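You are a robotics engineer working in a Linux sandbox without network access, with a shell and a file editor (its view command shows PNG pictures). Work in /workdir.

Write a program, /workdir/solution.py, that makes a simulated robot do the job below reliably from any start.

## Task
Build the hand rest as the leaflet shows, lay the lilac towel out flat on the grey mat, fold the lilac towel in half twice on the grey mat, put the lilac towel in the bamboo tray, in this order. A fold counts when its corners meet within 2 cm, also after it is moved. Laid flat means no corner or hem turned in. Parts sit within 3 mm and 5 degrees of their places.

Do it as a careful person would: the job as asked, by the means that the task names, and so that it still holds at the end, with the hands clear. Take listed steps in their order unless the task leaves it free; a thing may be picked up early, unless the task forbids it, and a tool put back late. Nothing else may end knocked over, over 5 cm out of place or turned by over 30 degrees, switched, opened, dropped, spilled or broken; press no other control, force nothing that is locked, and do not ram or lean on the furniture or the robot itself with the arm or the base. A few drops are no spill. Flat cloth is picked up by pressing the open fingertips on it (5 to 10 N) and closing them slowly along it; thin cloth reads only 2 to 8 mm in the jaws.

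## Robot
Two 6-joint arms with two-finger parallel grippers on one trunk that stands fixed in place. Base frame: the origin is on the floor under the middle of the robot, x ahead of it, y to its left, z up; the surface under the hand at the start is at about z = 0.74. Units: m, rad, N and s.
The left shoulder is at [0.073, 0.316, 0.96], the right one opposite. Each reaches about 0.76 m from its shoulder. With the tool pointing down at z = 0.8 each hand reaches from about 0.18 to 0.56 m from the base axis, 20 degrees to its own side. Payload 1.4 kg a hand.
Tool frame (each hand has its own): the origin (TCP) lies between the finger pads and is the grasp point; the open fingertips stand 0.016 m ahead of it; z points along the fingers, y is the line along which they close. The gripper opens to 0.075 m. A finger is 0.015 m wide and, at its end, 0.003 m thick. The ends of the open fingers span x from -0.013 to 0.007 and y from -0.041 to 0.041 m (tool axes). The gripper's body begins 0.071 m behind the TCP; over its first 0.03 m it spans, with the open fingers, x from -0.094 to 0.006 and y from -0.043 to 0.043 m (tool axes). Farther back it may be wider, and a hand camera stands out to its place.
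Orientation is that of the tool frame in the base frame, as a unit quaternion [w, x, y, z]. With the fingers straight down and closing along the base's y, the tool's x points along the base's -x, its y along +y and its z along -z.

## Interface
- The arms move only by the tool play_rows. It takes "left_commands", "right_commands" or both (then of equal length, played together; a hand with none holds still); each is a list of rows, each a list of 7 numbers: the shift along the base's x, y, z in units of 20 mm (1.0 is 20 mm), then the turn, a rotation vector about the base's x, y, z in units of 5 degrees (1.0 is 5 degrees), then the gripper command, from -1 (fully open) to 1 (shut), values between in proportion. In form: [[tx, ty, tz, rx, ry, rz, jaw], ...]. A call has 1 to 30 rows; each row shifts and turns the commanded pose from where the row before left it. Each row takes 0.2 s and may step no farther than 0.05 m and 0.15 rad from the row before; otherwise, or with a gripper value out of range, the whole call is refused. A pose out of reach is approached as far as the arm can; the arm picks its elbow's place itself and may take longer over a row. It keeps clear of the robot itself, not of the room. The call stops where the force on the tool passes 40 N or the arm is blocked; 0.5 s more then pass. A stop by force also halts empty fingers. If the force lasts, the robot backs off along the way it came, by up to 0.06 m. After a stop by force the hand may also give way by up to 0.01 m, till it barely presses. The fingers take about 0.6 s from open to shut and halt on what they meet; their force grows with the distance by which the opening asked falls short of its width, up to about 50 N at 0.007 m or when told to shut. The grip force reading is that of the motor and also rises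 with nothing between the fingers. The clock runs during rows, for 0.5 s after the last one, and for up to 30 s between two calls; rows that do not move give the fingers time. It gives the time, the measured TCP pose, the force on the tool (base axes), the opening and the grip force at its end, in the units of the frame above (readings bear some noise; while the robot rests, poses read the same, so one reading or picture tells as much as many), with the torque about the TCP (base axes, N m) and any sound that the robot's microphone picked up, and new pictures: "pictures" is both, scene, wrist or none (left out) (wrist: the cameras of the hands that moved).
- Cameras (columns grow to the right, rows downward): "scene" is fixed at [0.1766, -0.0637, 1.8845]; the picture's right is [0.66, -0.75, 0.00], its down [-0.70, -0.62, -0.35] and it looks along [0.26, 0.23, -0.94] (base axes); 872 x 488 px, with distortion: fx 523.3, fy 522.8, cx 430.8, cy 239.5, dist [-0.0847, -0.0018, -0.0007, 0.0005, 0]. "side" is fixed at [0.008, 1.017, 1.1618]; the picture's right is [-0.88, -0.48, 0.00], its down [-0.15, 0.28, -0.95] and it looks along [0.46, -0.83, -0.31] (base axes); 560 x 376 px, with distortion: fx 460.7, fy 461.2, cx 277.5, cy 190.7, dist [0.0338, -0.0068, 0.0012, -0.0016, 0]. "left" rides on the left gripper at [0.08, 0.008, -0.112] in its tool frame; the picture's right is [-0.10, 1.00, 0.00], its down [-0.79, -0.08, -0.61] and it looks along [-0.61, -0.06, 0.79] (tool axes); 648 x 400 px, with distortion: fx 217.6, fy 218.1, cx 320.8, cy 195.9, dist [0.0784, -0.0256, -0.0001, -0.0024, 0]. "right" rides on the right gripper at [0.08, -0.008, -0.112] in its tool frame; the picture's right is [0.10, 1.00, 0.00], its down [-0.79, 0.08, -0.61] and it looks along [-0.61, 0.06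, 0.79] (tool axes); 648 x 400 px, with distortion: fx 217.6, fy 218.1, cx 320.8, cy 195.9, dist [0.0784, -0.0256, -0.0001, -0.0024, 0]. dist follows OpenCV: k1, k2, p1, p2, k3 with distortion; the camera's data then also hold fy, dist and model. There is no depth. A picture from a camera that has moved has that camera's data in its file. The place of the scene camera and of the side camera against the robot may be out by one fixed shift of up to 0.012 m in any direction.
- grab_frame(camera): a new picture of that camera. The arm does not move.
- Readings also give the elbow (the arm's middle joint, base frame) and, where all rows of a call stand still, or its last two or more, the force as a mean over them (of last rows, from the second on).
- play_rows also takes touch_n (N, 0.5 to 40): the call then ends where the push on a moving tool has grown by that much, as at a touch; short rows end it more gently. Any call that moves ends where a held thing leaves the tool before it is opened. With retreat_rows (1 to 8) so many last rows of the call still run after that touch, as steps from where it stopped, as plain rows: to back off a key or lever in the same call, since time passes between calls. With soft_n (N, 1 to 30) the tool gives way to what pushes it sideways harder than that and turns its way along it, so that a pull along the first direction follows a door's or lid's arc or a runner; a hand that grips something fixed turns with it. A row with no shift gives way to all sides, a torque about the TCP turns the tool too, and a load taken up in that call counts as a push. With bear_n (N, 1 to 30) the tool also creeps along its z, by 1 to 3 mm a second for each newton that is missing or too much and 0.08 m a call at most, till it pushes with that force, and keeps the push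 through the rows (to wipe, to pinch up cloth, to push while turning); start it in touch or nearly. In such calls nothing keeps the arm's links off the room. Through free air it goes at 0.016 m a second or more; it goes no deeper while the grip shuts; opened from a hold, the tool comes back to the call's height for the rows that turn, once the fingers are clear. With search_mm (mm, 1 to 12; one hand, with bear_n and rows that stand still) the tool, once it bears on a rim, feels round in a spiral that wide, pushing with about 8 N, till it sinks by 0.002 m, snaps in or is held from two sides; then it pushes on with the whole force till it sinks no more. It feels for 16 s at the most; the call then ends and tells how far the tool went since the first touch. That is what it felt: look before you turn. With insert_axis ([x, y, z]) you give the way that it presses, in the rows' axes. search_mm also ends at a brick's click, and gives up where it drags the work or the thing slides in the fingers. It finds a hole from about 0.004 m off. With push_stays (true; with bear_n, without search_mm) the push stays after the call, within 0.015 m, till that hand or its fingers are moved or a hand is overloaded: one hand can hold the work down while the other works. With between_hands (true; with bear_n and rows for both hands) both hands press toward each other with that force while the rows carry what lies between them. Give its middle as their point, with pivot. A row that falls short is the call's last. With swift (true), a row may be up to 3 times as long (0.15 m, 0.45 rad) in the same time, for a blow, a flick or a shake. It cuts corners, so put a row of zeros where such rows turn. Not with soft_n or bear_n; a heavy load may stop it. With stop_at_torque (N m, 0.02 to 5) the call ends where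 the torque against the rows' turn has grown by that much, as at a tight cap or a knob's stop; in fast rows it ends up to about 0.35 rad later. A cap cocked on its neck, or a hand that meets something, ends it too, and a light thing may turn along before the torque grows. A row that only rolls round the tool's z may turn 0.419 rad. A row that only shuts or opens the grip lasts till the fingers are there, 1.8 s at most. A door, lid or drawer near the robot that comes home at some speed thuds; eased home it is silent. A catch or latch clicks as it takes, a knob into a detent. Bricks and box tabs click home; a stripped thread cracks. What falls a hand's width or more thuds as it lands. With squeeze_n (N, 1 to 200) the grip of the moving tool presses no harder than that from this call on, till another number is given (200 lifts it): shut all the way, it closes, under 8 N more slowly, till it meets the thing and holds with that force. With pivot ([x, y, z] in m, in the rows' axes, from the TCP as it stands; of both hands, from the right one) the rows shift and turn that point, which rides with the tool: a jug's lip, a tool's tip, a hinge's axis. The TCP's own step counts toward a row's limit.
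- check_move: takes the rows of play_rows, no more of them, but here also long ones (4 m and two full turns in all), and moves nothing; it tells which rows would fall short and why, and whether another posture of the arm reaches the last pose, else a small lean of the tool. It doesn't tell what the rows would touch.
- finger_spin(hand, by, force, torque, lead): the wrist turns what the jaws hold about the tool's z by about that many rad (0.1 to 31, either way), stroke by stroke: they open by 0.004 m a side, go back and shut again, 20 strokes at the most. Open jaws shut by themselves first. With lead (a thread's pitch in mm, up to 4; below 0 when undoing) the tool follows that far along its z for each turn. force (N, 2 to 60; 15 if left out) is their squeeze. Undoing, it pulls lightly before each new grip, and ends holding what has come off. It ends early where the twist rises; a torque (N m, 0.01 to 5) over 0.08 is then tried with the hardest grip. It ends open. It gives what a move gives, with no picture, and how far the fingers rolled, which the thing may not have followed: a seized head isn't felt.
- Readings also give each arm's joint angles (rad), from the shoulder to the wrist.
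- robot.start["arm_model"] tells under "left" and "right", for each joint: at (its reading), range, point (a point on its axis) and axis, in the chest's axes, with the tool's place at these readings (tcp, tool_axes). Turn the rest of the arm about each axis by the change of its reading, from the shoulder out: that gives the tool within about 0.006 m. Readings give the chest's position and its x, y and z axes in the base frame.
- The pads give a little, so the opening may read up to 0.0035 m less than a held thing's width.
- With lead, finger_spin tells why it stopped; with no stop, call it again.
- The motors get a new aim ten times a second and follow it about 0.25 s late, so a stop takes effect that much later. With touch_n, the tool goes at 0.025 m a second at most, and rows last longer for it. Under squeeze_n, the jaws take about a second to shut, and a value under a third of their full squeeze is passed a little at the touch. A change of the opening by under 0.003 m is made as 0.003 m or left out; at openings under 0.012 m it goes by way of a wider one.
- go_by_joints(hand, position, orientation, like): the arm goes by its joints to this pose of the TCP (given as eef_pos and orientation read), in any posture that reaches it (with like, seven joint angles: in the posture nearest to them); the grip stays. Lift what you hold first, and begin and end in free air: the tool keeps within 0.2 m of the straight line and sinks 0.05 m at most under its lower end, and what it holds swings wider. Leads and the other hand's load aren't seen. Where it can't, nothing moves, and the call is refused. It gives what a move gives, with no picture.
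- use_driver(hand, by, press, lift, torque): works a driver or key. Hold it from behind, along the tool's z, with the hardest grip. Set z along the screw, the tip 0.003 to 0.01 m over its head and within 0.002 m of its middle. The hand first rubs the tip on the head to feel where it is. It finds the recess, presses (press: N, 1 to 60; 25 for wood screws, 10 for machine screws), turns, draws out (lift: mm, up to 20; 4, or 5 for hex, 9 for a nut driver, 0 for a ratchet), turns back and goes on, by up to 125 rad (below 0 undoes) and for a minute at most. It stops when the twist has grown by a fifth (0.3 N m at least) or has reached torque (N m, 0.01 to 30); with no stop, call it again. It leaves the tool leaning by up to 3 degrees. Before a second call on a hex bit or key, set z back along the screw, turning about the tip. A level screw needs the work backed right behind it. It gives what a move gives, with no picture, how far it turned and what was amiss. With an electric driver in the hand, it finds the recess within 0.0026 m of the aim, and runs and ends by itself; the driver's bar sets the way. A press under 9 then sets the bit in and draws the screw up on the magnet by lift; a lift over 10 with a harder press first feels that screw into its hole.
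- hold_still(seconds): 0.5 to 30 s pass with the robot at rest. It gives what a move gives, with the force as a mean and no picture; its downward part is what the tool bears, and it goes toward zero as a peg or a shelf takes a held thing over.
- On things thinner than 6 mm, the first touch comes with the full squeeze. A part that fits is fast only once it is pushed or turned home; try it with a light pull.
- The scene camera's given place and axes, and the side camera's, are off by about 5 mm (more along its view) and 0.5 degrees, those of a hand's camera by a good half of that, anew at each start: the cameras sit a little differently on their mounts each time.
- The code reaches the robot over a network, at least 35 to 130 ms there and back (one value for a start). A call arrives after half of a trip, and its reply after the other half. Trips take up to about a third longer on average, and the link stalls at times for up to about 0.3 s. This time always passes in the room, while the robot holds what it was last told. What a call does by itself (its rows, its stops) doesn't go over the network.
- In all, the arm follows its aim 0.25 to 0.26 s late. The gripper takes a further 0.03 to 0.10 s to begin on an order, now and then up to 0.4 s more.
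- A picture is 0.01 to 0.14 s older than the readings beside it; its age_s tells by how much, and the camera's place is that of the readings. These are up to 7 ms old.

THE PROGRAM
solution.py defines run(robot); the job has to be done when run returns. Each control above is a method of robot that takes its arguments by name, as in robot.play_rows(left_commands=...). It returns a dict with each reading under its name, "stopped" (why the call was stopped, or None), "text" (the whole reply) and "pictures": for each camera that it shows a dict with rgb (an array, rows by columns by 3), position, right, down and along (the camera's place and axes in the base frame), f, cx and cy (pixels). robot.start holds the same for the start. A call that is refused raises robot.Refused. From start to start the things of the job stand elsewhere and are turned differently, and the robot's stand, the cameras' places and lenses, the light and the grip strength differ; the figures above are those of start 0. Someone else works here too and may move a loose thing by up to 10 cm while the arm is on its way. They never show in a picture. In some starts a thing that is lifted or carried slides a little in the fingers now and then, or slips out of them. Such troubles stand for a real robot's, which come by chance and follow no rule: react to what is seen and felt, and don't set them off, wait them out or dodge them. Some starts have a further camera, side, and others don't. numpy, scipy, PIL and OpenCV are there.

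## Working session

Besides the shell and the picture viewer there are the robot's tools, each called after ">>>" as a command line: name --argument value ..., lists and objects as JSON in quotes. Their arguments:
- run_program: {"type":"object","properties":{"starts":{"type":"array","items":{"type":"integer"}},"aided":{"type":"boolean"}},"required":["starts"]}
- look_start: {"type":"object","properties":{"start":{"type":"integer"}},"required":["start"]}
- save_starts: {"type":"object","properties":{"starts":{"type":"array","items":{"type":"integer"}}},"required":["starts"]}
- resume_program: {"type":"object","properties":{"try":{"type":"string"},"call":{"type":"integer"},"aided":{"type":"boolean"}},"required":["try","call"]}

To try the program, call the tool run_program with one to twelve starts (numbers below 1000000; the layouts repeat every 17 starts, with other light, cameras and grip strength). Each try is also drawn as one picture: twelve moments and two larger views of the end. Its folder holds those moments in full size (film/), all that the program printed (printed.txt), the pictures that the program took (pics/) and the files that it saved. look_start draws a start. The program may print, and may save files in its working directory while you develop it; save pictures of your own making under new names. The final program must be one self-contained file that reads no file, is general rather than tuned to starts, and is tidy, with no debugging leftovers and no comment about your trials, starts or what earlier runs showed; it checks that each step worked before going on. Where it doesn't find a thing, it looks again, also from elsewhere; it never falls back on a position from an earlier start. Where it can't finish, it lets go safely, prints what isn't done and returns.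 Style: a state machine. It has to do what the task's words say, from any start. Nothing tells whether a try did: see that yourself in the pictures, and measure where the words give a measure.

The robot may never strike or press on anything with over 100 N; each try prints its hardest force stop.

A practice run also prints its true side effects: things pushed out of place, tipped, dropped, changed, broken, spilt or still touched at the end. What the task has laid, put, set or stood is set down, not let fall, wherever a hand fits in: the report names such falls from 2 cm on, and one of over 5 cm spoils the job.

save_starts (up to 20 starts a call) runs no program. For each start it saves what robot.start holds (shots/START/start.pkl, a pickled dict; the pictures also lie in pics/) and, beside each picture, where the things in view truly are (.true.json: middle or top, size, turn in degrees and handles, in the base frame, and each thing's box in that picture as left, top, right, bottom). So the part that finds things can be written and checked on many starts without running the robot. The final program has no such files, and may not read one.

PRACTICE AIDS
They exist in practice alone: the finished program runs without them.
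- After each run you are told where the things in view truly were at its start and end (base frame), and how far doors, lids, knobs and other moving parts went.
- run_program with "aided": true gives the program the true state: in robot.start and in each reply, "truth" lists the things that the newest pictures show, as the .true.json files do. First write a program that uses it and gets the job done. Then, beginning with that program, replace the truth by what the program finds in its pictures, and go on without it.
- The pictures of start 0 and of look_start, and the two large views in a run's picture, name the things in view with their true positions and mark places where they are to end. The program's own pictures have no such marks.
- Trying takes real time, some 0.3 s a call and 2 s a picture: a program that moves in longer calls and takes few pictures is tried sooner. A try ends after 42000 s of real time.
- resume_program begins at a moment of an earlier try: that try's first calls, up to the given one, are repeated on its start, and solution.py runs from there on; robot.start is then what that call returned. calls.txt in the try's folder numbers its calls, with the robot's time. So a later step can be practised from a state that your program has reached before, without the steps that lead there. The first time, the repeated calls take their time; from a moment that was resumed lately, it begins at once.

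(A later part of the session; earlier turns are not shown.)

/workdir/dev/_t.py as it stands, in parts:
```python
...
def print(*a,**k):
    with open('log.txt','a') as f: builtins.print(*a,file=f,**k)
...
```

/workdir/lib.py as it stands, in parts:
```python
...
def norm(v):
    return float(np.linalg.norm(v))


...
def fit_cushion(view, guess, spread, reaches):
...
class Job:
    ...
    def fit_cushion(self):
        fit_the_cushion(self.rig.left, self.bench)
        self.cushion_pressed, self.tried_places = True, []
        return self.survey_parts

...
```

>>> run_program --starts '[160,161,162,163,164,165,166,167,168,169,170,171]'

```text
start 160: the program ran to its end; ended at 959 s after 511 calls; force stops 0; side effects: none; picture: runs/094_start160/film.png
truly, at the start (base frame, m): hand rest foot middle [0.443, 0.247, 0.749], turned -165.0 degrees; wrist cushion middle [0.509, 0.427, 0.76], turned 13.0 degrees; gold post middle [0.282, 0.334, 0.772], turned 173.0 degrees; gold post middle [0.312, 0.422, 0.772], turned 31.0 degrees; gold post middle [0.301, 0.253, 0.772], turned -93.0 degrees; lilac towel middle [0.416, -0.357, 0.761], its own corners [[0.507, -0.294, 0.743], [0.453, -0.402, 0.743], [0.451, -0.466, 0.748], [0.314, -0.263, 0.75]], 32% lying open; grey mat top [0.462, 0.0, 0.741], turned -90.0 degrees; tray top [0.627, -0.33, 0.745], turned -90.0 degrees
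truly, at the end (base frame, m): hand rest foot middle [0.461, 0.314, 0.749], turned 180.0 degrees; wrist cushion middle [0.461, 0.315, 0.821], turned 0.0 degrees; gold post middle [0.461, 0.314, 0.779], turned 165.0 degrees; gold post middle [0.39, 0.314, 0.779], turned 7.0 degrees; gold post middle [0.531, 0.314, 0.779], turned -99.0 degrees; lilac towel middle [0.623, -0.338, 0.757], its own corners [[0.55, -0.267, 0.759], [0.547, -0.268, 0.752], [0.551, -0.279, 0.748], [0.55, -0.272, 0.767]], 26% lying open; grey mat top [0.462, 0.0, 0.741], turned -90.0 degrees; tray top [0.627, -0.33, 0.745], turned -90.0 degrees

start 161: the program ran to its end; ended at 1708 s after 847 calls; force stops 0; side effects: none; picture: runs/094_start161/film.png
truly, at the start (base frame, m): hand rest foot middle [0.546, 0.151, 0.75], turned -97.0 degrees; wrist cushion middle [0.565, 0.325, 0.76], turned 173.0 degrees; gold post middle [0.353, 0.402, 0.772], turned -68.0 degrees; gold post middle [0.61, 0.404, 0.772], turned 33.0 degrees; gold post middle [0.43, 0.191, 0.772], turned 13.0 degrees; lilac towel middle [0.386, -0.367, 0.76], its own corners [[0.453, -0.279, 0.743], [0.421, -0.407, 0.743], [0.447, -0.472, 0.743], [0.269, -0.305, 0.749]], 33% lying open; grey mat top [0.462, -0.05, 0.741], turned -90.0 degrees; tray top [0.627, -0.38, 0.745], turned -90.0 degrees
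truly, at the end (base frame, m): hand rest foot middle [0.45, 0.491, 0.749], turned -7.0 degrees; wrist cushion middle [0.451, 0.491, 0.821], turned 173.0 degrees; gold post middle [0.52, 0.482, 0.779], turned -66.0 degrees; gold post middle [0.381, 0.5, 0.779], turned 0.0 degrees; gold post middle [0.45, 0.491, 0.779], turned 55.0 degrees; lilac towel middle [0.632, -0.388, 0.758], its own corners [[0.557, -0.329, 0.748], [0.563, -0.315, 0.753], [0.555, -0.317, 0.758], [0.555, -0.331, 0.765]], 25% lying open; grey mat top [0.462, -0.05, 0.741], turned -90.0 degrees; tray top [0.627, -0.38, 0.745], turned -90.0 degrees
unfold towel: the towel could not be pinched
first fold: the towel slipped out of the fingers

start 162: the program ran to its end; ended at 762 s after 404 calls; force stops 0; side effects: none; picture: runs/094_start162/film.png
truly, at the start (base frame, m): hand rest foot middle [0.358, 0.209, 0.75], turned -142.0 degrees; wrist cushion middle [0.518, 0.466, 0.76], turned -54.0 degrees; gold post middle [0.486, 0.254, 0.772], turned 67.0 degrees; gold post middle [0.331, 0.426, 0.772], turned -113.0 degrees; gold post middle [0.549, 0.217, 0.772], turned 18.0 degrees; lilac towel middle [0.331, -0.374, 0.76], its own corners [[0.396, -0.282, 0.743], [0.375, -0.415, 0.742], [0.401, -0.467, 0.744], [0.184, -0.339, 0.748]], 37% lying open; grey mat top [0.412, 0.0, 0.741], turned -90.0 degrees; tray top [0.577, -0.33, 0.745], turned -90.0 degrees; leaflet middle [0.759, 0.191, 0.873], turned -83.0 degrees; bamboo tray middle [0.577, -0.33, 0.752], turned -90.0 degrees
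truly, at the end (base frame, m): hand rest foot middle [0.385, 0.362, 0.749], turned -158.0 degrees; wrist cushion middle [0.385, 0.362, 0.821], turned 23.0 degrees; gold post middle [0.32, 0.335, 0.779], turned 82.0 degrees; gold post middle [0.45, 0.388, 0.779], turned -126.0 degrees; gold post middle [0.385, 0.361, 0.779], turned -50.0 degrees; lilac towel middle [0.57, -0.333, 0.757], its own corners [[0.497, -0.263, 0.761], [0.496, -0.262, 0.754], [0.497, -0.269, 0.748], [0.498, -0.275, 0.771]], 26% lying open; grey mat top [0.412, 0.0, 0.741], turned -90.0 degrees; tray top [0.577, -0.33, 0.745], turned -90.0 degrees

start 163: the program ran to its end; ended at 676 s after 365 calls; force stops 0; side effects: none; picture: runs/094_start163/film.png
truly, at the start (base frame, m): hand rest foot middle [0.406, 0.179, 0.75], turned -71.0 degrees; wrist cushion middle [0.452, 0.402, 0.76], turned 105.0 degrees; gold post middle [0.28, 0.196, 0.772], turned -83.0 degrees; gold post middle [0.315, 0.314, 0.772], turned 177.0 degrees; gold post middle [0.269, 0.285, 0.772], turned -50.0 degrees; lilac towel middle [0.335, -0.423, 0.76], its own corners [[0.387, -0.315, 0.743], [0.398, -0.442, 0.743], [0.424, -0.491, 0.746], [0.201, -0.398, 0.749]], 32% lying open; grey mat top [0.412, -0.05, 0.741], turned -90.0 degrees; tray top [0.577, -0.38, 0.745], turned -90.0 degrees; bamboo tray middle [0.577, -0.38, 0.752], turned -90.0 degrees; leaflet middle [0.774, 0.113, 0.873], turned -89.0 degrees
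truly, at the end (base frame, m): hand rest foot middle [0.471, 0.238, 0.749], turned 4.0 degrees; wrist cushion middle [0.472, 0.238, 0.821], turned -176.0 degrees; gold post middle [0.471, 0.237, 0.779], turned -68.0 degrees; gold post middle [0.541, 0.242, 0.779], turned 167.0 degrees; gold post middle [0.401, 0.233, 0.779], turned -58.0 degrees; lilac towel middle [0.584, -0.384, 0.757], its own corners [[0.512, -0.323, 0.748], [0.514, -0.318, 0.766], [0.513, -0.312, 0.761], [0.511, -0.312, 0.755]], 25% lying open; grey mat top [0.412, -0.05, 0.741], turned -90.0 degrees; tray top [0.577, -0.38, 0.745], turned -90.0 degrees
spread towel: a hand with the towel was stopped on its way

start 164: the program ran to its end; ended at 4110 s after 2045 calls; force stops 0; side effects: none; picture: runs/094_start164/film.png
truly, at the start (base frame, m): hand rest foot middle [0.565, 0.281, 0.749], turned -134.0 degrees; wrist cushion middle [0.539, 0.493, 0.76], turned -172.0 degrees; gold post middle [0.302, 0.44, 0.772], turned 109.0 degrees; gold post middle [0.278, 0.315, 0.772], turned -21.0 degrees; gold post middle [0.349, 0.235, 0.772], turned 127.0 degrees; lilac towel middle [0.4, -0.357, 0.761], its own corners [[0.476, -0.276, 0.743], [0.438, -0.402, 0.743], [0.459, -0.46, 0.752], [0.271, -0.292, 0.747]], 33% lying open; grey mat top [0.462, 0.0, 0.741], turned -90.0 degrees; tray top [0.627, -0.33, 0.745], turned -90.0 degrees; bamboo tray middle [0.627, -0.33, 0.752], turned -90.0 degrees
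truly, at the end (base frame, m): hand rest foot middle [0.485, 0.349, 0.749], turned -180.0 degrees; wrist cushion middle [0.486, 0.349, 0.821], turned -179.0 degrees; gold post middle [0.485, 0.349, 0.779], turned 87.0 degrees; gold post middle [0.415, 0.348, 0.779], turned 46.0 degrees; gold post middle [0.555, 0.349, 0.779], turned 44.0 degrees; lilac towel middle [0.617, -0.331, 0.757], its own corners [[0.544, -0.267, 0.748], [0.535, -0.28, 0.761], [0.548, -0.255, 0.759], [0.538, -0.266, 0.755]], 27% lying open; grey mat top [0.462, 0.0, 0.741], turned -90.0 degrees; tray top [0.627, -0.33, 0.745], turned -90.0 degrees
fit post: the post is not in the hand
fit post: the post is not in the hand
stand post: the post is not in the hand
first fold: a hand with the towel was stopped on its way
first fold: a hand with the towel was stopped on its way
unfold towel: the towel could not be pinched
first fold: the towel slipped out of the fingers
unfold towel: the towel could not be pinched
spread towel: a hand did not get over the towel
Not done: the towel does not lie in the tray with its corners within 2 cm

start 165: the program ran to its end; ended at 3068 s after 1554 calls; force stops 0; side effects: none; picture: runs/094_start165/film.png
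truly, at the start (base frame, m): hand rest foot middle [0.419, 0.344, 0.749], turned 5.0 degrees; wrist cushion middle [0.409, 0.523, 0.76], turned 23.0 degrees; gold post middle [0.406, 0.256, 0.772], turned -168.0 degrees; gold post middle [0.286, 0.349, 0.772], turned -92.0 degrees; gold post middle [0.505, 0.264, 0.772], turned 27.0 degrees; lilac towel middle [0.383, -0.278, 0.759], its own corners [[0.479, -0.212, 0.745], [0.421, -0.321, 0.743], [0.403, -0.403, 0.743], [0.287, -0.179, 0.75]], 36% lying open; grey mat top [0.462, 0.05, 0.741], turned -90.0 degrees; tray top [0.627, -0.28, 0.745], turned -90.0 degrees
truly, at the end (base frame, m): hand rest foot middle [0.437, 0.399, 0.749], turned 5.0 degrees; wrist cushion middle [0.431, 0.396, 0.826], turned 6.0 degrees; gold post middle [0.503, 0.404, 0.78], turned -148.0 degrees; gold post middle [0.434, 0.398, 0.78], turned -91.0 degrees; gold post middle [0.362, 0.389, 0.781], turned 46.0 degrees; lilac towel middle [0.626, -0.277, 0.757], its own corners [[0.55, -0.224, 0.767], [0.554, -0.207, 0.763], [0.55, -0.206, 0.755], [0.549, -0.212, 0.748]], 26% lying open; grey mat top [0.462, 0.05, 0.741], turned -90.0 degrees; tray top [0.627, -0.28, 0.745], turned -90.0 degrees
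first fold: a hand with the towel was stopped on its way
second fold: an edge of the towel is not where it was
second fold: an edge of the towel is not where it was
second fold: an edge of the towel is not where it was
unfold towel: the towel could not be pinched
spread towel: the towel slipped out of the fingers
spread towel: the towel slipped out of the fingers

start 166: the program ran to its end; ended at 3386 s after 1609 calls; force stops 0; side effects: none; picture: runs/094_start166/film.png
truly, at the start (base frame, m): hand rest foot middle [0.543, 0.184, 0.75], turned 22.0 degrees; wrist cushion middle [0.484, 0.371, 0.76], turned 153.0 degrees; gold post middle [0.354, 0.191, 0.772], turned 122.0 degrees; gold post middle [0.307, 0.284, 0.772], turned 37.0 degrees; gold post middle [0.328, 0.425, 0.772], turned 48.0 degrees; lilac towel middle [0.406, -0.406, 0.76], its own corners [[0.474, -0.311, 0.743], [0.444, -0.439, 0.743], [0.47, -0.498, 0.749], [0.274, -0.355, 0.75]], 33% lying open; grey mat top [0.462, -0.05, 0.741], turned -90.0 degrees; tray top [0.627, -0.38, 0.745], turned -90.0 degrees
truly, at the end (base frame, m): hand rest foot middle [0.45, 0.274, 0.749], turned -24.0 degrees; wrist cushion middle [0.449, 0.275, 0.821], turned 156.0 degrees; gold post middle [0.514, 0.246, 0.779], turned 135.0 degrees; gold post middle [0.45, 0.275, 0.779], turned 36.0 degrees; gold post middle [0.385, 0.303, 0.779], turned 24.0 degrees; lilac towel middle [0.636, -0.389, 0.757], its own corners [[0.565, -0.323, 0.748], [0.559, -0.331, 0.765], [0.566, -0.314, 0.758], [0.564, -0.319, 0.754]], 26% lying open; grey mat top [0.462, -0.05, 0.741], turned -90.0 degrees; tray top [0.627, -0.38, 0.745], turned -90.0 degrees
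unfold towel: the towel could not be pinched
unfold towel: the towel could not be pinched
unfold towel: the towel could not be pinched
spread towel: a hand did not get over the towel

start 167: the program ran to its end; ended at 1320 s after 701 calls; force stops 1, the hardest at 40 N; side effects: none; picture: runs/094_start167/film.png
truly, at the start (base frame, m): hand rest foot middle [0.499, 0.163, 0.75], turned 104.0 degrees; wrist cushion middle [0.564, 0.401, 0.76], turned -101.0 degrees; gold post middle [0.398, 0.257, 0.772], turned -81.0 degrees; gold post middle [0.321, 0.201, 0.772], turned -136.0 degrees; gold post middle [0.359, 0.355, 0.772], turned 1.0 degrees; lilac towel middle [0.418, -0.344, 0.759], its own corners [[0.498, -0.263, 0.744], [0.453, -0.372, 0.742], [0.452, -0.464, 0.743], [0.313, -0.255, 0.749]], 35% lying open; grey mat top [0.462, -0.05, 0.741], turned -90.0 degrees; tray top [0.627, -0.38, 0.745], turned -90.0 degrees
truly, at the end (base frame, m): hand rest foot middle [0.427, 0.405, 0.749], turned 104.0 degrees; wrist cushion middle [0.427, 0.405, 0.821], turned -76.0 degrees; gold post middle [0.427, 0.405, 0.779], turned -80.0 degrees; gold post middle [0.443, 0.337, 0.779], turned -110.0 degrees; gold post middle [0.411, 0.473, 0.779], turned 14.0 degrees; lilac towel middle [0.63, -0.395, 0.757], its own corners [[0.556, -0.344, 0.748], [0.545, -0.334, 0.759], [0.55, -0.328, 0.759], [0.551, -0.335, 0.766]], 27% lying open; grey mat top [0.462, -0.05, 0.741], turned -90.0 degrees; tray top [0.627, -0.38, 0.745], turned -90.0 degrees
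place foot: the foot is not in the hand
fit post: the post is not in the hand
unfold towel: the towel could not be pinched
unfold towel: the towel could not be pinched

start 168: the program ran to its end; ended at 1870 s after 905 calls; force stops 0; side effects: none; picture: runs/094_start168/film.png
truly, at the start (base frame, m): hand rest foot middle [0.577, 0.367, 0.75], turned 45.0 degrees; wrist cushion middle [0.411, 0.507, 0.76], turned 1.0 degrees; gold post middle [0.421, 0.426, 0.772], turned -106.0 degrees; gold post middle [0.339, 0.568, 0.772], turned 125.0 degrees; gold post middle [0.347, 0.389, 0.772], turned -55.0 degrees; lilac towel middle [0.451, -0.23, 0.761], its own corners [[0.549, -0.17, 0.743], [0.489, -0.274, 0.743], [0.484, -0.34, 0.75], [0.357, -0.132, 0.75]], 30% lying open; grey mat top [0.512, 0.15, 0.741], turned -90.0 degrees; tray top [0.677, -0.18, 0.745], turned -90.0 degrees
truly, at the end (base frame, m): hand rest foot middle [0.428, 0.523, 0.749], turned -149.0 degrees; wrist cushion middle [0.429, 0.524, 0.821], turned 31.0 degrees; gold post middle [0.428, 0.524, 0.779], turned -93.0 degrees; gold post middle [0.488, 0.559, 0.779], turned 112.0 degrees; gold post middle [0.368, 0.488, 0.779], turned -41.0 degrees; lilac towel middle [0.671, -0.183, 0.757], its own corners [[0.603, -0.118, 0.748], [0.602, -0.112, 0.766], [0.604, -0.104, 0.758], [0.603, -0.108, 0.751]], 26% lying open; grey mat top [0.512, 0.15, 0.741], turned -90.0 degrees; tray top [0.677, -0.18, 0.745], turned -90.0 degrees
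unfold towel: the towel could not be pinched
first fold: a corner of the towel could not be pinched
first fold: a corner of the towel could not be pinched
first fold: a corner of the towel could not be pinched
unfold towel: the towel could not be pinched
first fold: a corner of the towel could not be pinched
first fold: a corner of the towel could not be pinched
first fold: a corner of the towel could not be pinched
first fold: a corner of the towel could not be pinched
first fold: a corner of the towel could not be pinched
first fold: a corner of the towel could not be pinched

start 169: the program ran to its end; ended at 1724 s after 890 calls; force stops 2, the hardest at 55 N; side effects: none; picture: runs/094_start169/film.png
truly, at the start (base frame, m): hand rest foot middle [0.55, 0.405, 0.749], turned -6.0 degrees; wrist cushion middle [0.522, 0.624, 0.76], turned -84.0 degrees; gold post middle [0.317, 0.486, 0.772], turned 125.0 degrees; gold post middle [0.415, 0.543, 0.772], turned -125.0 degrees; gold post middle [0.361, 0.43, 0.772], turned -21.0 degrees; lilac towel middle [0.385, -0.184, 0.76], its own corners [[0.463, -0.1, 0.743], [0.417, -0.221, 0.742], [0.448, -0.274, 0.746], [0.255, -0.127, 0.749]], 34% lying open; grey mat top [0.462, 0.15, 0.741], turned -90.0 degrees; tray top [0.627, -0.18, 0.745], turned -90.0 degrees
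truly, at the end (base frame, m): hand rest foot middle [0.371, 0.619, 0.749], turned 40.0 degrees; wrist cushion middle [0.371, 0.619, 0.821], turned -140.0 degrees; gold post middle [0.371, 0.62, 0.779], turned 134.0 degrees; gold post middle [0.425, 0.664, 0.779], turned -115.0 degrees; gold post middle [0.317, 0.575, 0.779], turned 4.0 degrees; lilac towel middle [0.633, -0.176, 0.757], its own corners [[0.564, -0.113, 0.767], [0.555, -0.105, 0.748], [0.572, -0.104, 0.756], [0.568, -0.101, 0.763]], 27% lying open; grey mat top [0.462, 0.15, 0.741], turned -90.0 degrees; tray top [0.627, -0.18, 0.745], turned -90.0 degrees
second fold: both layers of the doubled towel could not be pinched

start 170: the program ran to its end; ended at 3031 s after 1494 calls; force stops 0; side effects: none; picture: runs/094_start170/film.png
truly, at the start (base frame, m): hand rest foot middle [0.501, 0.342, 0.75], turned -159.0 degrees; wrist cushion middle [0.499, 0.481, 0.76], turned -3.0 degrees; gold post middle [0.276, 0.423, 0.772], turned 84.0 degrees; gold post middle [0.305, 0.332, 0.772], turned -16.0 degrees; gold post middle [0.288, 0.472, 0.772], turned -135.0 degrees; lilac towel middle [0.339, -0.218, 0.76], its own corners [[0.403, -0.126, 0.743], [0.368, -0.259, 0.743], [0.385, -0.331, 0.743], [0.221, -0.157, 0.749]], 36% lying open; grey mat top [0.412, 0.1, 0.741], turned -90.0 degrees; tray top [0.577, -0.23, 0.745], turned -90.0 degrees; bamboo tray middle [0.577, -0.23, 0.752], turned -90.0 degrees
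truly, at the end (base frame, m): hand rest foot middle [0.34, 0.628, 0.749], turned -144.0 degrees; wrist cushion middle [0.341, 0.628, 0.821], turned 36.0 degrees; gold post middle [0.34, 0.628, 0.779], turned 104.0 degrees; gold post middle [0.283, 0.588, 0.779], turned 27.0 degrees; gold post middle [0.397, 0.669, 0.779], turned 128.0 degrees; lilac towel middle [0.578, -0.229, 0.757], its own corners [[0.504, -0.168, 0.748], [0.503, -0.155, 0.758], [0.506, -0.157, 0.762], [0.508, -0.164, 0.767]], 27% lying open; grey mat top [0.412, 0.1, 0.741], turned -90.0 degrees; tray top [0.577, -0.23, 0.745], turned -90.0 degrees
spread towel: a hand did not get down to the towel

start 171: the program ran to its end; ended at 1724 s after 867 calls; force stops 0; side effects: none; picture: runs/094_start171/film.png
truly, at the start (base frame, m): hand rest foot middle [0.505, 0.261, 0.75], turned -171.0 degrees; wrist cushion middle [0.525, 0.435, 0.76], turned 7.0 degrees; gold post middle [0.376, 0.37, 0.772], turned -170.0 degrees; gold post middle [0.597, 0.348, 0.772], turned 2.0 degrees; gold post middle [0.32, 0.334, 0.772], turned 140.0 degrees; lilac towel middle [0.421, -0.288, 0.761], its own corners [[0.495, -0.207, 0.743], [0.45, -0.32, 0.742], [0.476, -0.394, 0.754], [0.302, -0.215, 0.749]], 32% lying open; grey mat top [0.512, 0.05, 0.741], turned -90.0 degrees; tray top [0.677, -0.28, 0.745], turned -90.0 degrees
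truly, at the end (base frame, m): hand rest foot middle [0.444, 0.544, 0.749], turned -156.0 degrees; wrist cushion middle [0.444, 0.544, 0.821], turned 24.0 degrees; gold post middle [0.508, 0.572, 0.779], turned 101.0 degrees; gold post middle [0.38, 0.516, 0.779], turned 31.0 degrees; gold post middle [0.444, 0.544, 0.779], turned 148.0 degrees; lilac towel middle [0.677, -0.271, 0.757], its own corners [[0.608, -0.206, 0.748], [0.607, -0.193, 0.759], [0.607, -0.197, 0.764], [0.614, -0.207, 0.767]], 26% lying open; grey mat top [0.512, 0.05, 0.741], turned -90.0 degrees; tray top [0.677, -0.28, 0.745], turned -90.0 degrees
spread towel: the towel slipped out of the fingers
spread towel: the towel slipped out of the fingers
```

```bash
cd /workdir; cat > dev/gap.py <<'E'
import sys,numpy as np,json
for l in sys.stdin:
    k,c=l.split(' ',1); c=np.array(json.loads(c)); d=c[:,None]-c
    print(k,'G %.1f'%(1000*np.linalg.norm(d[...,:2],axis=2).max()),'3D %.1f'%(1000*np.linalg.norm(d,axis=2).max()))
E
python3 dev/gap.py <<'E'
160 [[0.55, -0.267, 0.759], [0.547, -0.268, 0.752], [0.551, -0.279, 0.748], [0.55, -0.272, 0.767]]
161 [[0.557, -0.329, 0.748], [0.563, -0.315, 0.753], [0.555, -0.317, 0.758], [0.555, -0.331, 0.765]]
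162 [[0.497, -0.263, 0.761], [0.496, -0.262, 0.754], [0.497, -0.269, 0.748], [0.498, -0.275, 0.771]]
163 [[0.512, -0.323, 0.748], [0.514, -0.318, 0.766], [0.513, -0.312, 0.761], [0.511, -0.312, 0.755]]
164 [[0.544, -0.267, 0.748], [0.535, -0.28, 0.761], [0.548, -0.255, 0.759], [0.538, -0.266, 0.755]]
165 [[0.55, -0.224, 0.767], [0.554, -0.207, 0.763], [0.55, -0.206, 0.755], [0.549, -0.212, 0.748]]
166 [[0.565, -0.323, 0.748], [0.559, -0.331, 0.765], [0.566, -0.314, 0.758], [0.564, -0.319, 0.754]]
167 [[0.556, -0.344, 0.748], [0.545, -0.334, 0.759], [0.55, -0.328, 0.759], [0.551, -0.335, 0.766]]
168 [[0.603, -0.118, 0.748], [0.602, -0.112, 0.766], [0.604, -0.104, 0.758], [0.603, -0.108, 0.751]]
169 [[0.564, -0.113, 0.767], [0.555, -0.105, 0.748], [0.572, -0.104, 0.756], [0.568, -0.101, 0.763]]
170 [[0.504, -0.168, 0.748], [0.503, -0.155, 0.758], [0.506, -0.157, 0.762], [0.508, -0.164, 0.767]]
171 [[0.608, -0.206, 0.748], [0.607, -0.193, 0.759], [0.607, -0.197, 0.764], [0.614, -0.207, 0.767]]
E
ls runs/094_start165 runs/094_start165/film; ls runs/094_start165/pics | wc -l; ls runs/094_start165/pics | head -20; head -5 runs/094_start165/calls.txt
```

```text
160 G 12.0 3D 20.3
161 G 17.9 3D 21.5
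162 G 13.2 3D 23.8
163 G 11.0 3D 18.8
164 G 28.2 3D 28.2
165 G 18.0 3D 22.5
166 G 18.4 3D 19.7
167 G 17.1 3D 20.7
168 G 14.0 3D 19.0
169 G 17.0 3D 22.5
170 G 13.0 3D 19.8
171 G 15.7 3D 19.9
runs/094_start165:
calls.txt
film
film.png
pics
printed.txt
solution.py

runs/094_start165/film:
00_0s.png
01_404s.png
02_707s.png
03_1281s.png
04_1769s.png
05_2079s.png
06_2236s.png
07_2475s.png
08_2716s.png
09_2914s.png
10_2987s.png
11_3068s.png
532
000_left.json
000_left.png
000_right.json
000_right.png
000_scene.json
000_scene.png
000_side.json
000_side.png
003_scene.json
003_scene.png
005_left.json
005_left.png
008_left.json
008_left.png
010_left.json
010_left.png
013_left.json
013_left.png
015_left.json
015_left.png
1 5.4 s play_rows
2 5.4 s grab_frame
3 8.9 s play_rows
4 9.0 s grab_frame
5 11.9 s play_rows
```

View /workdir/runs/094_start165/film.png

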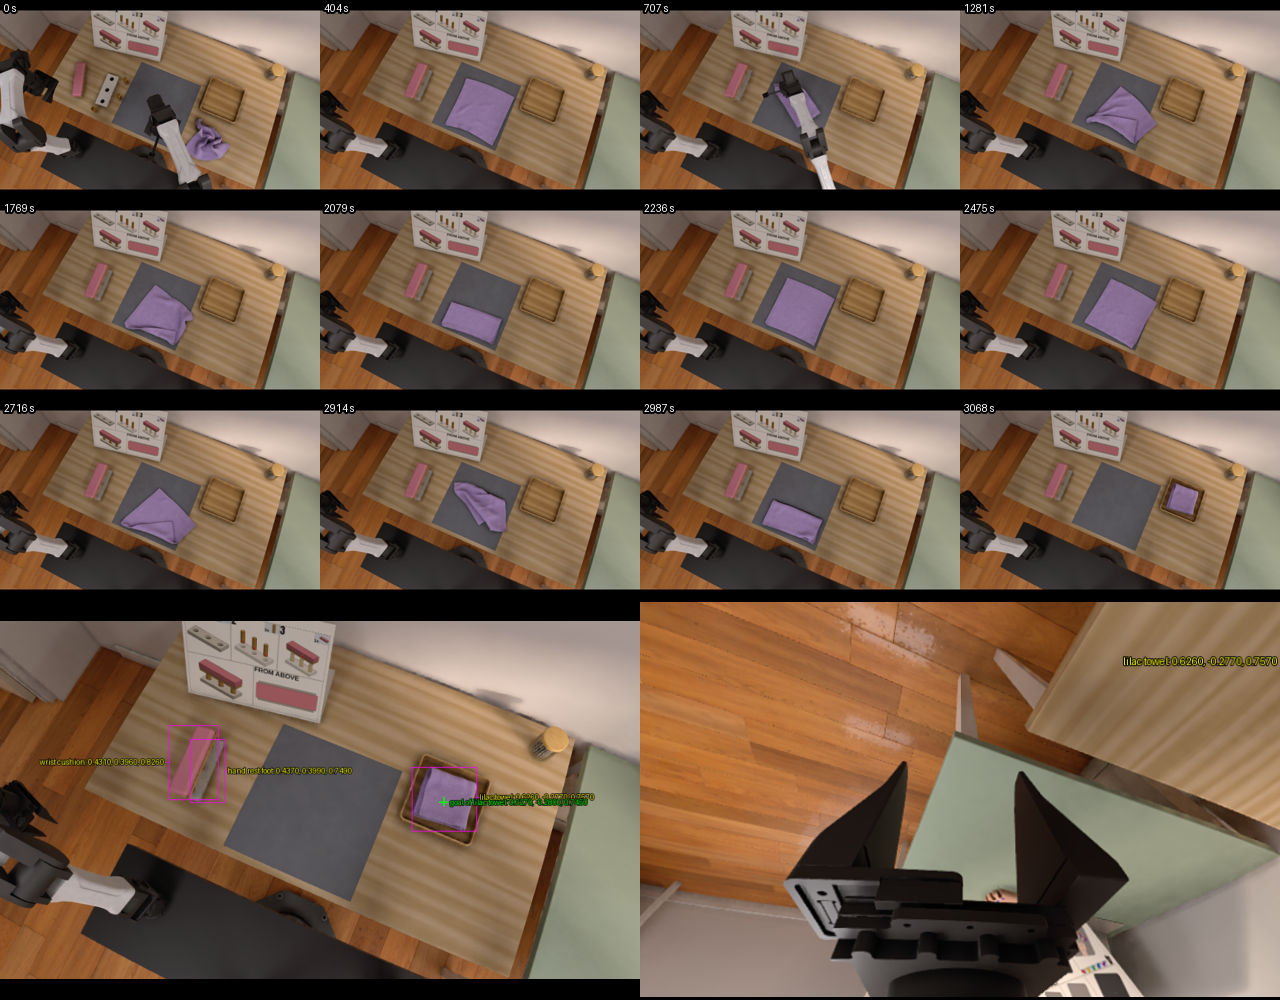

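```bash
cd /workdir && cat dev/s_cu.py; cat > dev/s_cu2.py <<'E'
import glob,re
for f in sorted(glob.glob('/workdir/runs/0[4-9]*/log.txt')):
    t=open(f).read()
    for m in re.finditer(r'== fit_cushion(.*?)(?=\n== (?:survey_towel|fit_cushion|move_cushion|fit_post|stand_post)|\Z)',t,re.S):
        b=m[1]; rim=re.findall(r'rim (\S+)',b); pr=re.findall(r'pressed (\S+) \((.*?)\)',b)
        T=re.findall(r'foot\((\d+) (\d+) \d+\)y(\S+?)t\d+ cushion\((\d+) (\d+) (\d+)\)y\S+?t(\d+)',b)
        if T and pr:
            e=T[-1]; print(f[14:-8].replace('start',''),'rim%.1f'%(1000*float(rim[0])),*['%.1f'%(1000*float(p[0])) for p in pr],'|',int(e[3])-int(e[0]),int(e[4])-int(e[1]),e[5],end=' ;; ')
E
python3 dev/s_cu2.py
```

```text
import sys,glob,re,numpy as np
for d in sum((sorted(glob.glob(f'/workdir/runs/{a}_start*')) for a in sys.argv[1:]),[]):
    try: L=open(d+'/log.txt').read().split('\n')
    except Exception: continue
    on=False; out=[]; n=0
    for i,l in enumerate(L):
        if l.startswith('== '):
            on=l.split()[1]=='fit_cushion' and not out
        if not on: continue
        m=re.match(r'\[\d+\] over <.*\| \S+ \S+ (\S+)> (\S+)',l)
        if m and n<2:
            t=L[i+2]; g=re.search(r'foot\((\d+) (\d+) \d+\)y(-?\d+).*cushion\((\d+) (\d+) \d+\)y(-?\d+)',t)
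            if not g: continue
            fx,fy,fa,cx,cy,ca=map(int,g.groups()); a=np.radians(fa); e=np.array([cx-fx,cy-fy])
            out.append(f"fit yaw {m.group(1)} share {m.group(2)} true along {e@[np.cos(a),np.sin(a)]:.0f} across {e@[-np.sin(a),np.cos(a)]:.0f} yaw {(ca-fa+90)%180-90}"); n+=1
        if re.match(r'\[\d+\] pressed -?[\d.e-]+ \(',l) and out: out[-1]+=' P%.0f'%(1000*float(l.split()[2]))
    if out: print(d.split('/')[-1],' | '.join(out)[:200])
047_1 rim-1.1 -3.3 | 1 1 821 ;; 047_11 rim2.1 -2.9 | 2 1 821 ;; 047_12 rim1.3 -2.7 | 0 -1 821 ;; 047_14 rim-3.3 -2.4 | 0 -1 821 ;; 047_15 rim5.2 9.7 9.5 9.5 9.8 9.0 8.7 10.5 9.5 9.7 9.5 9.8 9.7 8.5 9.6 9.8 | 27 -297 761 ;; 047_15 rim3.7 9.5 9.6 9.4 9.2 9.4 9.2 9.6 9.4 9.5 9.3 9.4 9.2 8.4 9.7 9.7 | 27 -297 761 ;; 047_15 rim2.9 7.8 9.5 7.2 8.7 8.3 8.1 9.6 9.2 9.2 8.8 8.9 9.1 8.6 9.0 9.1 | 28 -298 761 ;; 047_15 rim4.5 8.2 9.2 9.3 9.3 7.9 8.7 9.2 9.6 9.2 8.9 9.2 8.8 8.9 9.1 9.0 | 30 -298 761 ;; 047_15 rim6.2 9.4 9.7 -2.5 | 0 2 821 ;; 047_2 rim2.5 -2.9 | 1 1 821 ;; 047_3 rim2.0 -3.0 | 0 0 821 ;; 047_4 rim-2.9 -3.1 | 1 0 821 ;; 047_5 rim-1.5 -2.9 | 1 1 821 ;; 047_6 rim-0.1 8.6 9.3 -2.7 | 0 -1 821 ;; 047_8 rim-0.7 -2.6 | 0 0 821 ;; 047_9 rim-0.9 -2.9 | 1 0 821 ;; 048_0 rim-0.5 -3.0 | 0 -1 821 ;; 048_1 rim3.4 -3.3 | 1 1 821 ;; 048_13 rim5.5 -3.8 | -1 -2 821 ;; 048_15 rim2.0 9.6 9.6 -2.9 | 1 1 821 ;; 048_16 rim0.9 -3.5 | 2 1 821 ;; 048_2 rim-0.6 -2.8 | 2 1 821 ;; 048_3 rim0.2 -3.0 | 0 0 821 ;; 048_4 rim-2.4 -3.0 | -1 0 821 ;; 048_6 rim1.0 -2.4 | 3 1 821 ;; 048_7 rim2.6 -0.0 | -1 1 821 ;; 048_9 rim1.6 -2.2 | 1 1 821 ;; 052_0 rim-0.0 -2.7 | 0 0 821 ;; 052_10 rim8.9 -2.7 | 0 1 821 ;; 052_11 rim-1.3 -2.8 | 1 0 821 ;; 052_12 rim-0.4 -3.1 | 1 -1 821 ;; 052_15 rim2.8 9.2 9.3 -3.3 | 0 1 821 ;; 052_16 rim0.2 -3.2 | 3 1 821 ;; 052_2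 rim3.4 9.1 9.4 -2.8 | 2 -1 821 ;; 052_3 rim0.5 -3.3 | 0 0 821 ;; 052_4 rim1.4 -2.3 | 0 1 821 ;; 052_5 rim0.1 -2.5 | 0 0 821 ;; 052_7 rim-0.3 2.5 2.3 2.0 1.7 | 2 1 827 ;; 052_9 rim-1.7 -2.6 | 1 1 821 ;; 074_18 rim-0.1 -3.1 | 0 1 821 ;; 074_19 rim-1.0 9.4 9.3 -2.7 | 1 0 821 ;; 074_20 rim6.2 -2.8 | 0 0 821 ;; 074_22 rim0.8 -2.3 | 0 0 821 ;; 074_23 rim0.7 -2.3 | 2 1 821 ;; 074_25 rim-0.3 -1.9 | 2 0 821 ;; 074_27 rim3.0 -3.5 | 0 1 821 ;; 074_28 rim-2.5 -2.9 | 2 1 821 ;; 074_30 rim0.3 -2.7 | -1 0 821 ;; 074_31 rim-0.7 -3.3 | 0 -1 821 ;; 074_32 rim1.9 -2.9 | 0 -1 821 ;; 079_34 rim2.3 -2.8 | 0 0 821 ;; 079_35 rim-1.9 -2.8 | 1 1 821 ;; 079_36 rim3.8 -2.6 | 0 0 821 ;; 079_37 rim2.5 -2.9 | 0 0 821 ;; 079_38 rim-4.3 -2.9 | 0 1 821 ;; 079_39 rim-1.6 -2.9 | 0 0 821 ;; 079_40 rim-1.1 -2.6 | 2 1 821 ;; 079_41 rim-1.9 -3.0 | -1 0 821 ;; 079_42 rim0.5 -3.1 | 1 0 821 ;; 079_43 rim-1.9 -2.4 | 0 0 821 ;; 079_44 rim0.2 -3.2 | 0 0 821 ;; 079_45 rim-2.6 -2.6 | 2 1 821 ;; 080_46 rim-2.2 -3.2 | -1 -1 821 ;; 080_47 rim5.7 8.9 8.1 -3.9 | 0 -1 821 ;; 080_48 rim-1.1 -2.5 | 0 0 821 ;; 080_49 rim3.5 -3.1 | -1 -1 821 ;; 080_50 rim0.2 -3.9 | 3 0 821 ;; 080_51 rim0.0 -3.2 | 1 0 821 ;; 080_52 rim-0.0 -3.4 | 1 2 821 ;; 080_53 rim2.3 9.2 9.4 -2.9 | 1 1 821 ;; 080_54 rim0.3 -3.1 | 1 0 821 ;; 080_55 rim-1.2 -2.9 | -1 0 821 ;; 080_56 rim1.6 -3.3 | 0 1 821 ;; 080_57 rim0.8 -2.8 | 1 0 821 ;; 081_59 rim-0.3 -2.6 | 0 0 821 ;; 081_60 rim0.0 -2.4 | -1 -1 821 ;; 081_61 rim-0.7 -3.5 | 1 0 821 ;; 081_64 rim-0.5 -3.0 | 0 0 821 ;; 081_66 rim3.9 -2.7 | -1 0 821 ;; 081_67 rim-1.4 -3.2 | 2 0 821 ;; 081_68 rim-4.0 -2.5 | 1 0 821 ;; 081_69 rim-1.1 -3.0 | 0 1 821 ;; 081_70 rim-1.0 -2.4 | 3 1 821 ;; 081_72 rim-1.8 -2.9 | -2 0 821 ;; 081_73 rim-3.0 -2.6 | 1 0 821 ;; 082_71 rim-0.1 -2.6 | 1 0 821 ;; 082_77 rim-1.9 -2.2 | 1 1 821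 ;; 082_78 rim1.4 -3.3 | 0 0 821 ;; 082_83 rim1.5 -3.1 | 0 0 821 ;; 082_84 rim4.8 8.8 9.0 -3.5 | 2 0 821 ;; 082_85 rim1.6 -7.8 | 0 -1 821 ;; 082_86 rim1.4 -0.5 | 1 1 821 ;; 082_87 rim-0.1 9.7 9.7 -2.1 | 1 0 821 ;; 082_89 rim-5.0 -2.8 | 1 1 821 ;; 082_90 rim10.4 -2.8 | 1 0 821 ;; 082_91 rim-0.6 -2.3 | 2 2 821 ;; 084_92 rim-0.1 -3.0 | 0 -1 821 ;; 085_71 rim2.1 -3.0 | -1 0 821 ;; 086_71 rim3.3 -2.4 | 0 1 821 ;; 093_136 rim2.1 -3.1 | 1 1 821 ;; 093_151 rim5.3 -2.5 | 0 -1 821 ;; 093_153 rim0.3 -2.8 | 1 0 821 ;; 
```

```bash
cd /workdir && for r in 052_start7 048_start7 082_start86 082_start85; do echo $r; awk '/== fit_cushion/{p=1} /== survey_towel/{p=0} p' runs/$r/log.txt | cut -c1-200 | sed -n '9,60p' | grep -v share; done
```

```text
052_start7
     T st foot(459 314 749)y-180t0 cushion(520 426 760)y13t0 (459 314 780)t0 (384 320 782)t17 (529 314 780)t0
[231] took s34 l p=(517 425 745) w=50.6
     T st foot(459 314 749)y-180t0 cushion(520 424 760)y12t0 (459 314 780)t0 (384 320 782)t17 (529 314 780)t0
[234] carried s35 l p=(456 329 838) w=50.6
     T st foot(459 314 749)y-180t0 cushion(458 328 852)y1t0 (459 314 780)t0 (384 320 782)t17 (529 314 780)t0
[238] rim -0.000326
[246] pressed 0.00246 (-4 2 2)
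[247] pressed s36 l p=(453 317 810) w=55.6
     T st foot(459 314 749)y-180t0 cushion(456 316 827)y0t4 (457 315 780)t3 (382 320 781)t19 (527 315 780)t4
[252] pressed 0.00233 (1 -0 2)
[253] pressed s37 l p=(457 314 810) w=55.6
     T st foot(459 314 749)y-180t0 cushion(460 313 827)y1t5 (459 314 779)t0 (381 319 781)t19 (529 314 779)t0
[261] pressed 0.00204 (-3 1 2)
[262] pressed s38 l p=(454 316 810) w=55.6
     T st foot(459 314 749)y-180t0 cushion(457 315 827)y0t4 (458 315 780)t2 (382 320 781)t18 (527 315 780)t2
[267] pressed 0.00173 (1 2 2)
[268] pressed s39 l p=(458 317 809) w=55.6
     T st foot(459 314 749)y-180t0 cushion(461 315 827)y0t5 (459 314 780)t0 (382 319 781)t18 (529 314 779)t0
== survey_parts call 270 t=342.7 real=529
   s40 ([True, True, True], [])
     T open 0.32 (514 -295 743) (459 -403 743) (457 -467 748) (321 -263 750) gaps 
048_start7
     T st foot(457 312 749)y180t0 cushion(520 426 760)y13t0 (457 313 780)t0 (387 314 780)t0 (527 312 780)t0
[158] took s19 l p=(520 425 748) w=50.6
     T st foot(457 312 749)y180t0 cushion(520 424 760)y13t0 (457 313 780)t0 (387 314 780)t0 (527 312 780)t0
[161] carried s20 l p=(455 329 836) w=50.6
     T st foot(457 312 749)y180t0 cushion(456 328 848)y0t1 (457 313 780)t0 (387 314 780)t0 (527 312 780)t0
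[165] rim 0.00256
[173] pressed -1.89e-05 (-1 1 -0)
[174] pressed s21 l p=(456 315 810) w=55.6
     T st foot(457 312 749)y180t0 cushion(456 313 821)y0t0 (457 313 779)t0 (387 314 779)t0 (527 312 780)t0
== survey_parts call 176 t=254.3 real=322
   s22 ([True, True, True], [])
     T open 0.32 (514 -295 743) (459 -403 743) (457 -467 748) (321 -263 750) gaps 
082_start86
     T st foot(460 485 749)y-157t0 cushion(441 139 761)y-23t0 (525 513 780)t0 (397 458 780)t0 (460 486 780)t0
[192] took s24 l p=(428 141 747) w=50.8
     T st foot(460 485 749)y-157t0 cushion(442 140 761)y-23t0 (525 513 780)t0 (397 458 780)t0 (460 486 780)t0
[195] carried s25 l p=(447 504 837) w=50.5
     T st foot(460 485 749)y-157t0 cushion(457 503 852)y23t0 (525 513 780)t0 (397 458 780)t0 (460 486 780)t0
[199] rim 0.00135
[204] pressed -0.000527 (-2 -0 -1)
[205] pressed s26 l p=(449 488 807) w=55.6
     T st foot(460 485 749)y-157t0 cushion(461 486 821)y23t0 (525 513 779)t0 (396 458 779)t0 (460 486 779)t0
== survey_parts call 207 t=307.0 real=387
   s27 ([True, True, True], [])
     T open 0.32 (494 -203 743) (448 -316 742) (473 -390 754) (300 -210 749) gaps 
082_start85
     T st foot(371 600 749)y-159t0 cushion(507 465 760)y-3t0 (371 600 780)t0 (305 576 780)t0 (436 624 780)t0
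[206] took s28 l p=(506 467 748) w=50.2
     T st foot(371 600 749)y-159t0 cushion(508 465 760)y-3t0 (371 600 780)t0 (305 576 780)t0 (436 624 780)t0
[209] carried s29 l p=(366 617 840) w=50.2
     T st foot(371 600 749)y-159t0 cushion(367 616 850)y20t0 (371 600 780)t0 (305 576 780)t0 (436 624 780)t0
[215] rim 0.0016
[223] pressed -0.00777 (0 1 -8)
[224] pressed s30 l p=(371 602 804) w=55.6
     T st foot(371 600 749)y-159t0 cushion(371 599 821)y21t0 (371 600 779)t0 (305 576 779)t0 (437 624 779)t0
== survey_parts call 226 t=342.9 real=430
   s31 ([True, True, True], [])
     T open 0.36 (407 -142 743) (371 -275 743) (388 -347 743) (225 -172 749) gaps 
```

```bash
cd /workdir && sed -n 130,215p runs/094_start165/calls.txt | awk '{printf "%s:%s%s ",$1,$2,substr($4,1,1)}'; ls runs/094_start165/pics | grep png | sed -n 25,60p | tr '\n' ' '; cat runs/094_start165/pics/005_left.json
```

```text
130:190.4p 131:190.5g 132:191.7p 133:193.1p 134:194.9p 135:196.6p 136:197.8p 137:197.8g 138:199.0p 139:200.6p 140:202.3p 141:204.1p 142:205.2p 143:205.3g 144:206.4p 145:207.4p 146:208.4p 147:209.9p 148:211.6p 149:213.3p 150:214.5p 151:214.6g 152:215.8p 153:216.8p 154:218.3p 155:220.1p 156:221.8p 157:222.9p 158:223.0g 159:224.2p 160:225.1p 161:226.7p 162:228.4p 163:230.2p 164:231.3p 165:231.3g 166:232.5p 167:233.5p 168:234.4p 169:235.4p 170:236.8p 171:238.6p 172:240.3p 173:241.5p 174:241.5g 175:242.7p 176:243.7p 177:244.6p 178:245.6p 179:247.1p 180:248.8p 181:250.6p 182:251.7p 183:251.8g 184:253.0p 185:253.9p 186:254.9p 187:255.8p 188:257.3p 189:259.0p 190:260.8p 191:262.9p 192:264.5p 193:267.2p 194:267.3g 195:271.6p 196:271.7g 197:272.7p 198:273.6p 199:274.6p 200:275.5p 201:277.5p 202:279.4p 203:280.9p 204:283.1p 205:284.4p 206:285.4p 207:286.3p 208:287.9p 209:289.7p 210:291.0p 211:291.1g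 212:292.3p 213:293.2p 214:294.9p 215:296.6p 052_right.png 055_scene.png 058_left.png 075_scene.png 078_left.png 093_left.png 1004_scene.png 1006_left.png 1007_right.png 1009_left.png 1010_right.png 1024_scene.png 1026_right.png 1028_right.png 1041_scene.png 1043_right.png 1057_scene.png 1059_right.png 1078_scene.png 107_scene.png 1080_left.png 1081_right.png 1096_scene.png 1098_left.png 1099_right.png 109_left.png 1115_scene.png 1117_left.png 1118_right.png 1120_left.png 1121_right.png 1134_scene.png 1136_right.png 1138_right.png 1151_scene.png 1153_right.png {"position": [0.3151, 0.2, 1.092], "right": [0.4741, 0.8805, 0.0022], "down": [0.6766, -0.366, 0.6389], "along": [0.5635, -0.3014, -0.7692], "f": 217.6, "cx": 320.8, "cy": 195.9, "fy": 218.1, "dist": [0.0784, -0.0256, -0.0001, -0.0024, 0], "model": "radial", "age_s": 0.032}
```

```bash
cd /workdir && cat > dev/ps.py <<'E'
import sys,glob,cv2,numpy as np
d=sys.argv[1]; cols=int(sys.argv[2]); box=list(map(int,sys.argv[3].split(','))); k=float(sys.argv[4]); ims=[]
for n in sys.argv[5:]:
    f=glob.glob(f'/workdir/runs/{d}/pics/{int(n):03d}_*.png')[0]; im=cv2.imread(f)[box[1]:box[3],box[0]:box[2]]
    im=cv2.resize(im,None,fx=k,fy=k,interpolation=cv2.INTER_CUBIC); g=min(1,np.log(.45)/np.log(im.mean()/255)); im=(255*(im/255)**g).astype(np.uint8); cv2.putText(im,n,(3,14),0,0.5,(0,255,0),1); ims.append(im)
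while len(ims)%cols: ims.append(ims[0]*0)
cv2.imwrite('/workdir/my/a.png',np.vstack([np.hstack(ims[i:i+cols]) for i in range(0,len(ims),cols)]))
E
ls runs/094_start165/pics | grep png | sort -n | sed -n 26,75p | sed 's/.png//' | tr '\n' ' '
```

```text
055_scene 058_left 075_scene 078_left 093_left 107_scene 109_left 124_left 132_left 139_left 147_left 157_left 163_left 170_left 179_left 187_left 194_left 204_left 214_left 226_scene 228_left 244_left 254_scene 256_left 258_left 283_scene 284_scene 286_right 300_scene 302_left 303_right 319_scene 321_left 322_right 324_left 325_right 339_scene 341_right 343_scene 345_right 347_scene 349_right 351_scene 368_scene 370_left 371_right 388_scene 390_left 391_right 393_left 
```

```bash
cd /workdir && python3 dev/ps.py 094_start165 5 180,60,460,330 1.0 93 109 124 132 139 147 157 163 170 179 187 194 204 214 228 244 256 258
```

```text
(no output)
```

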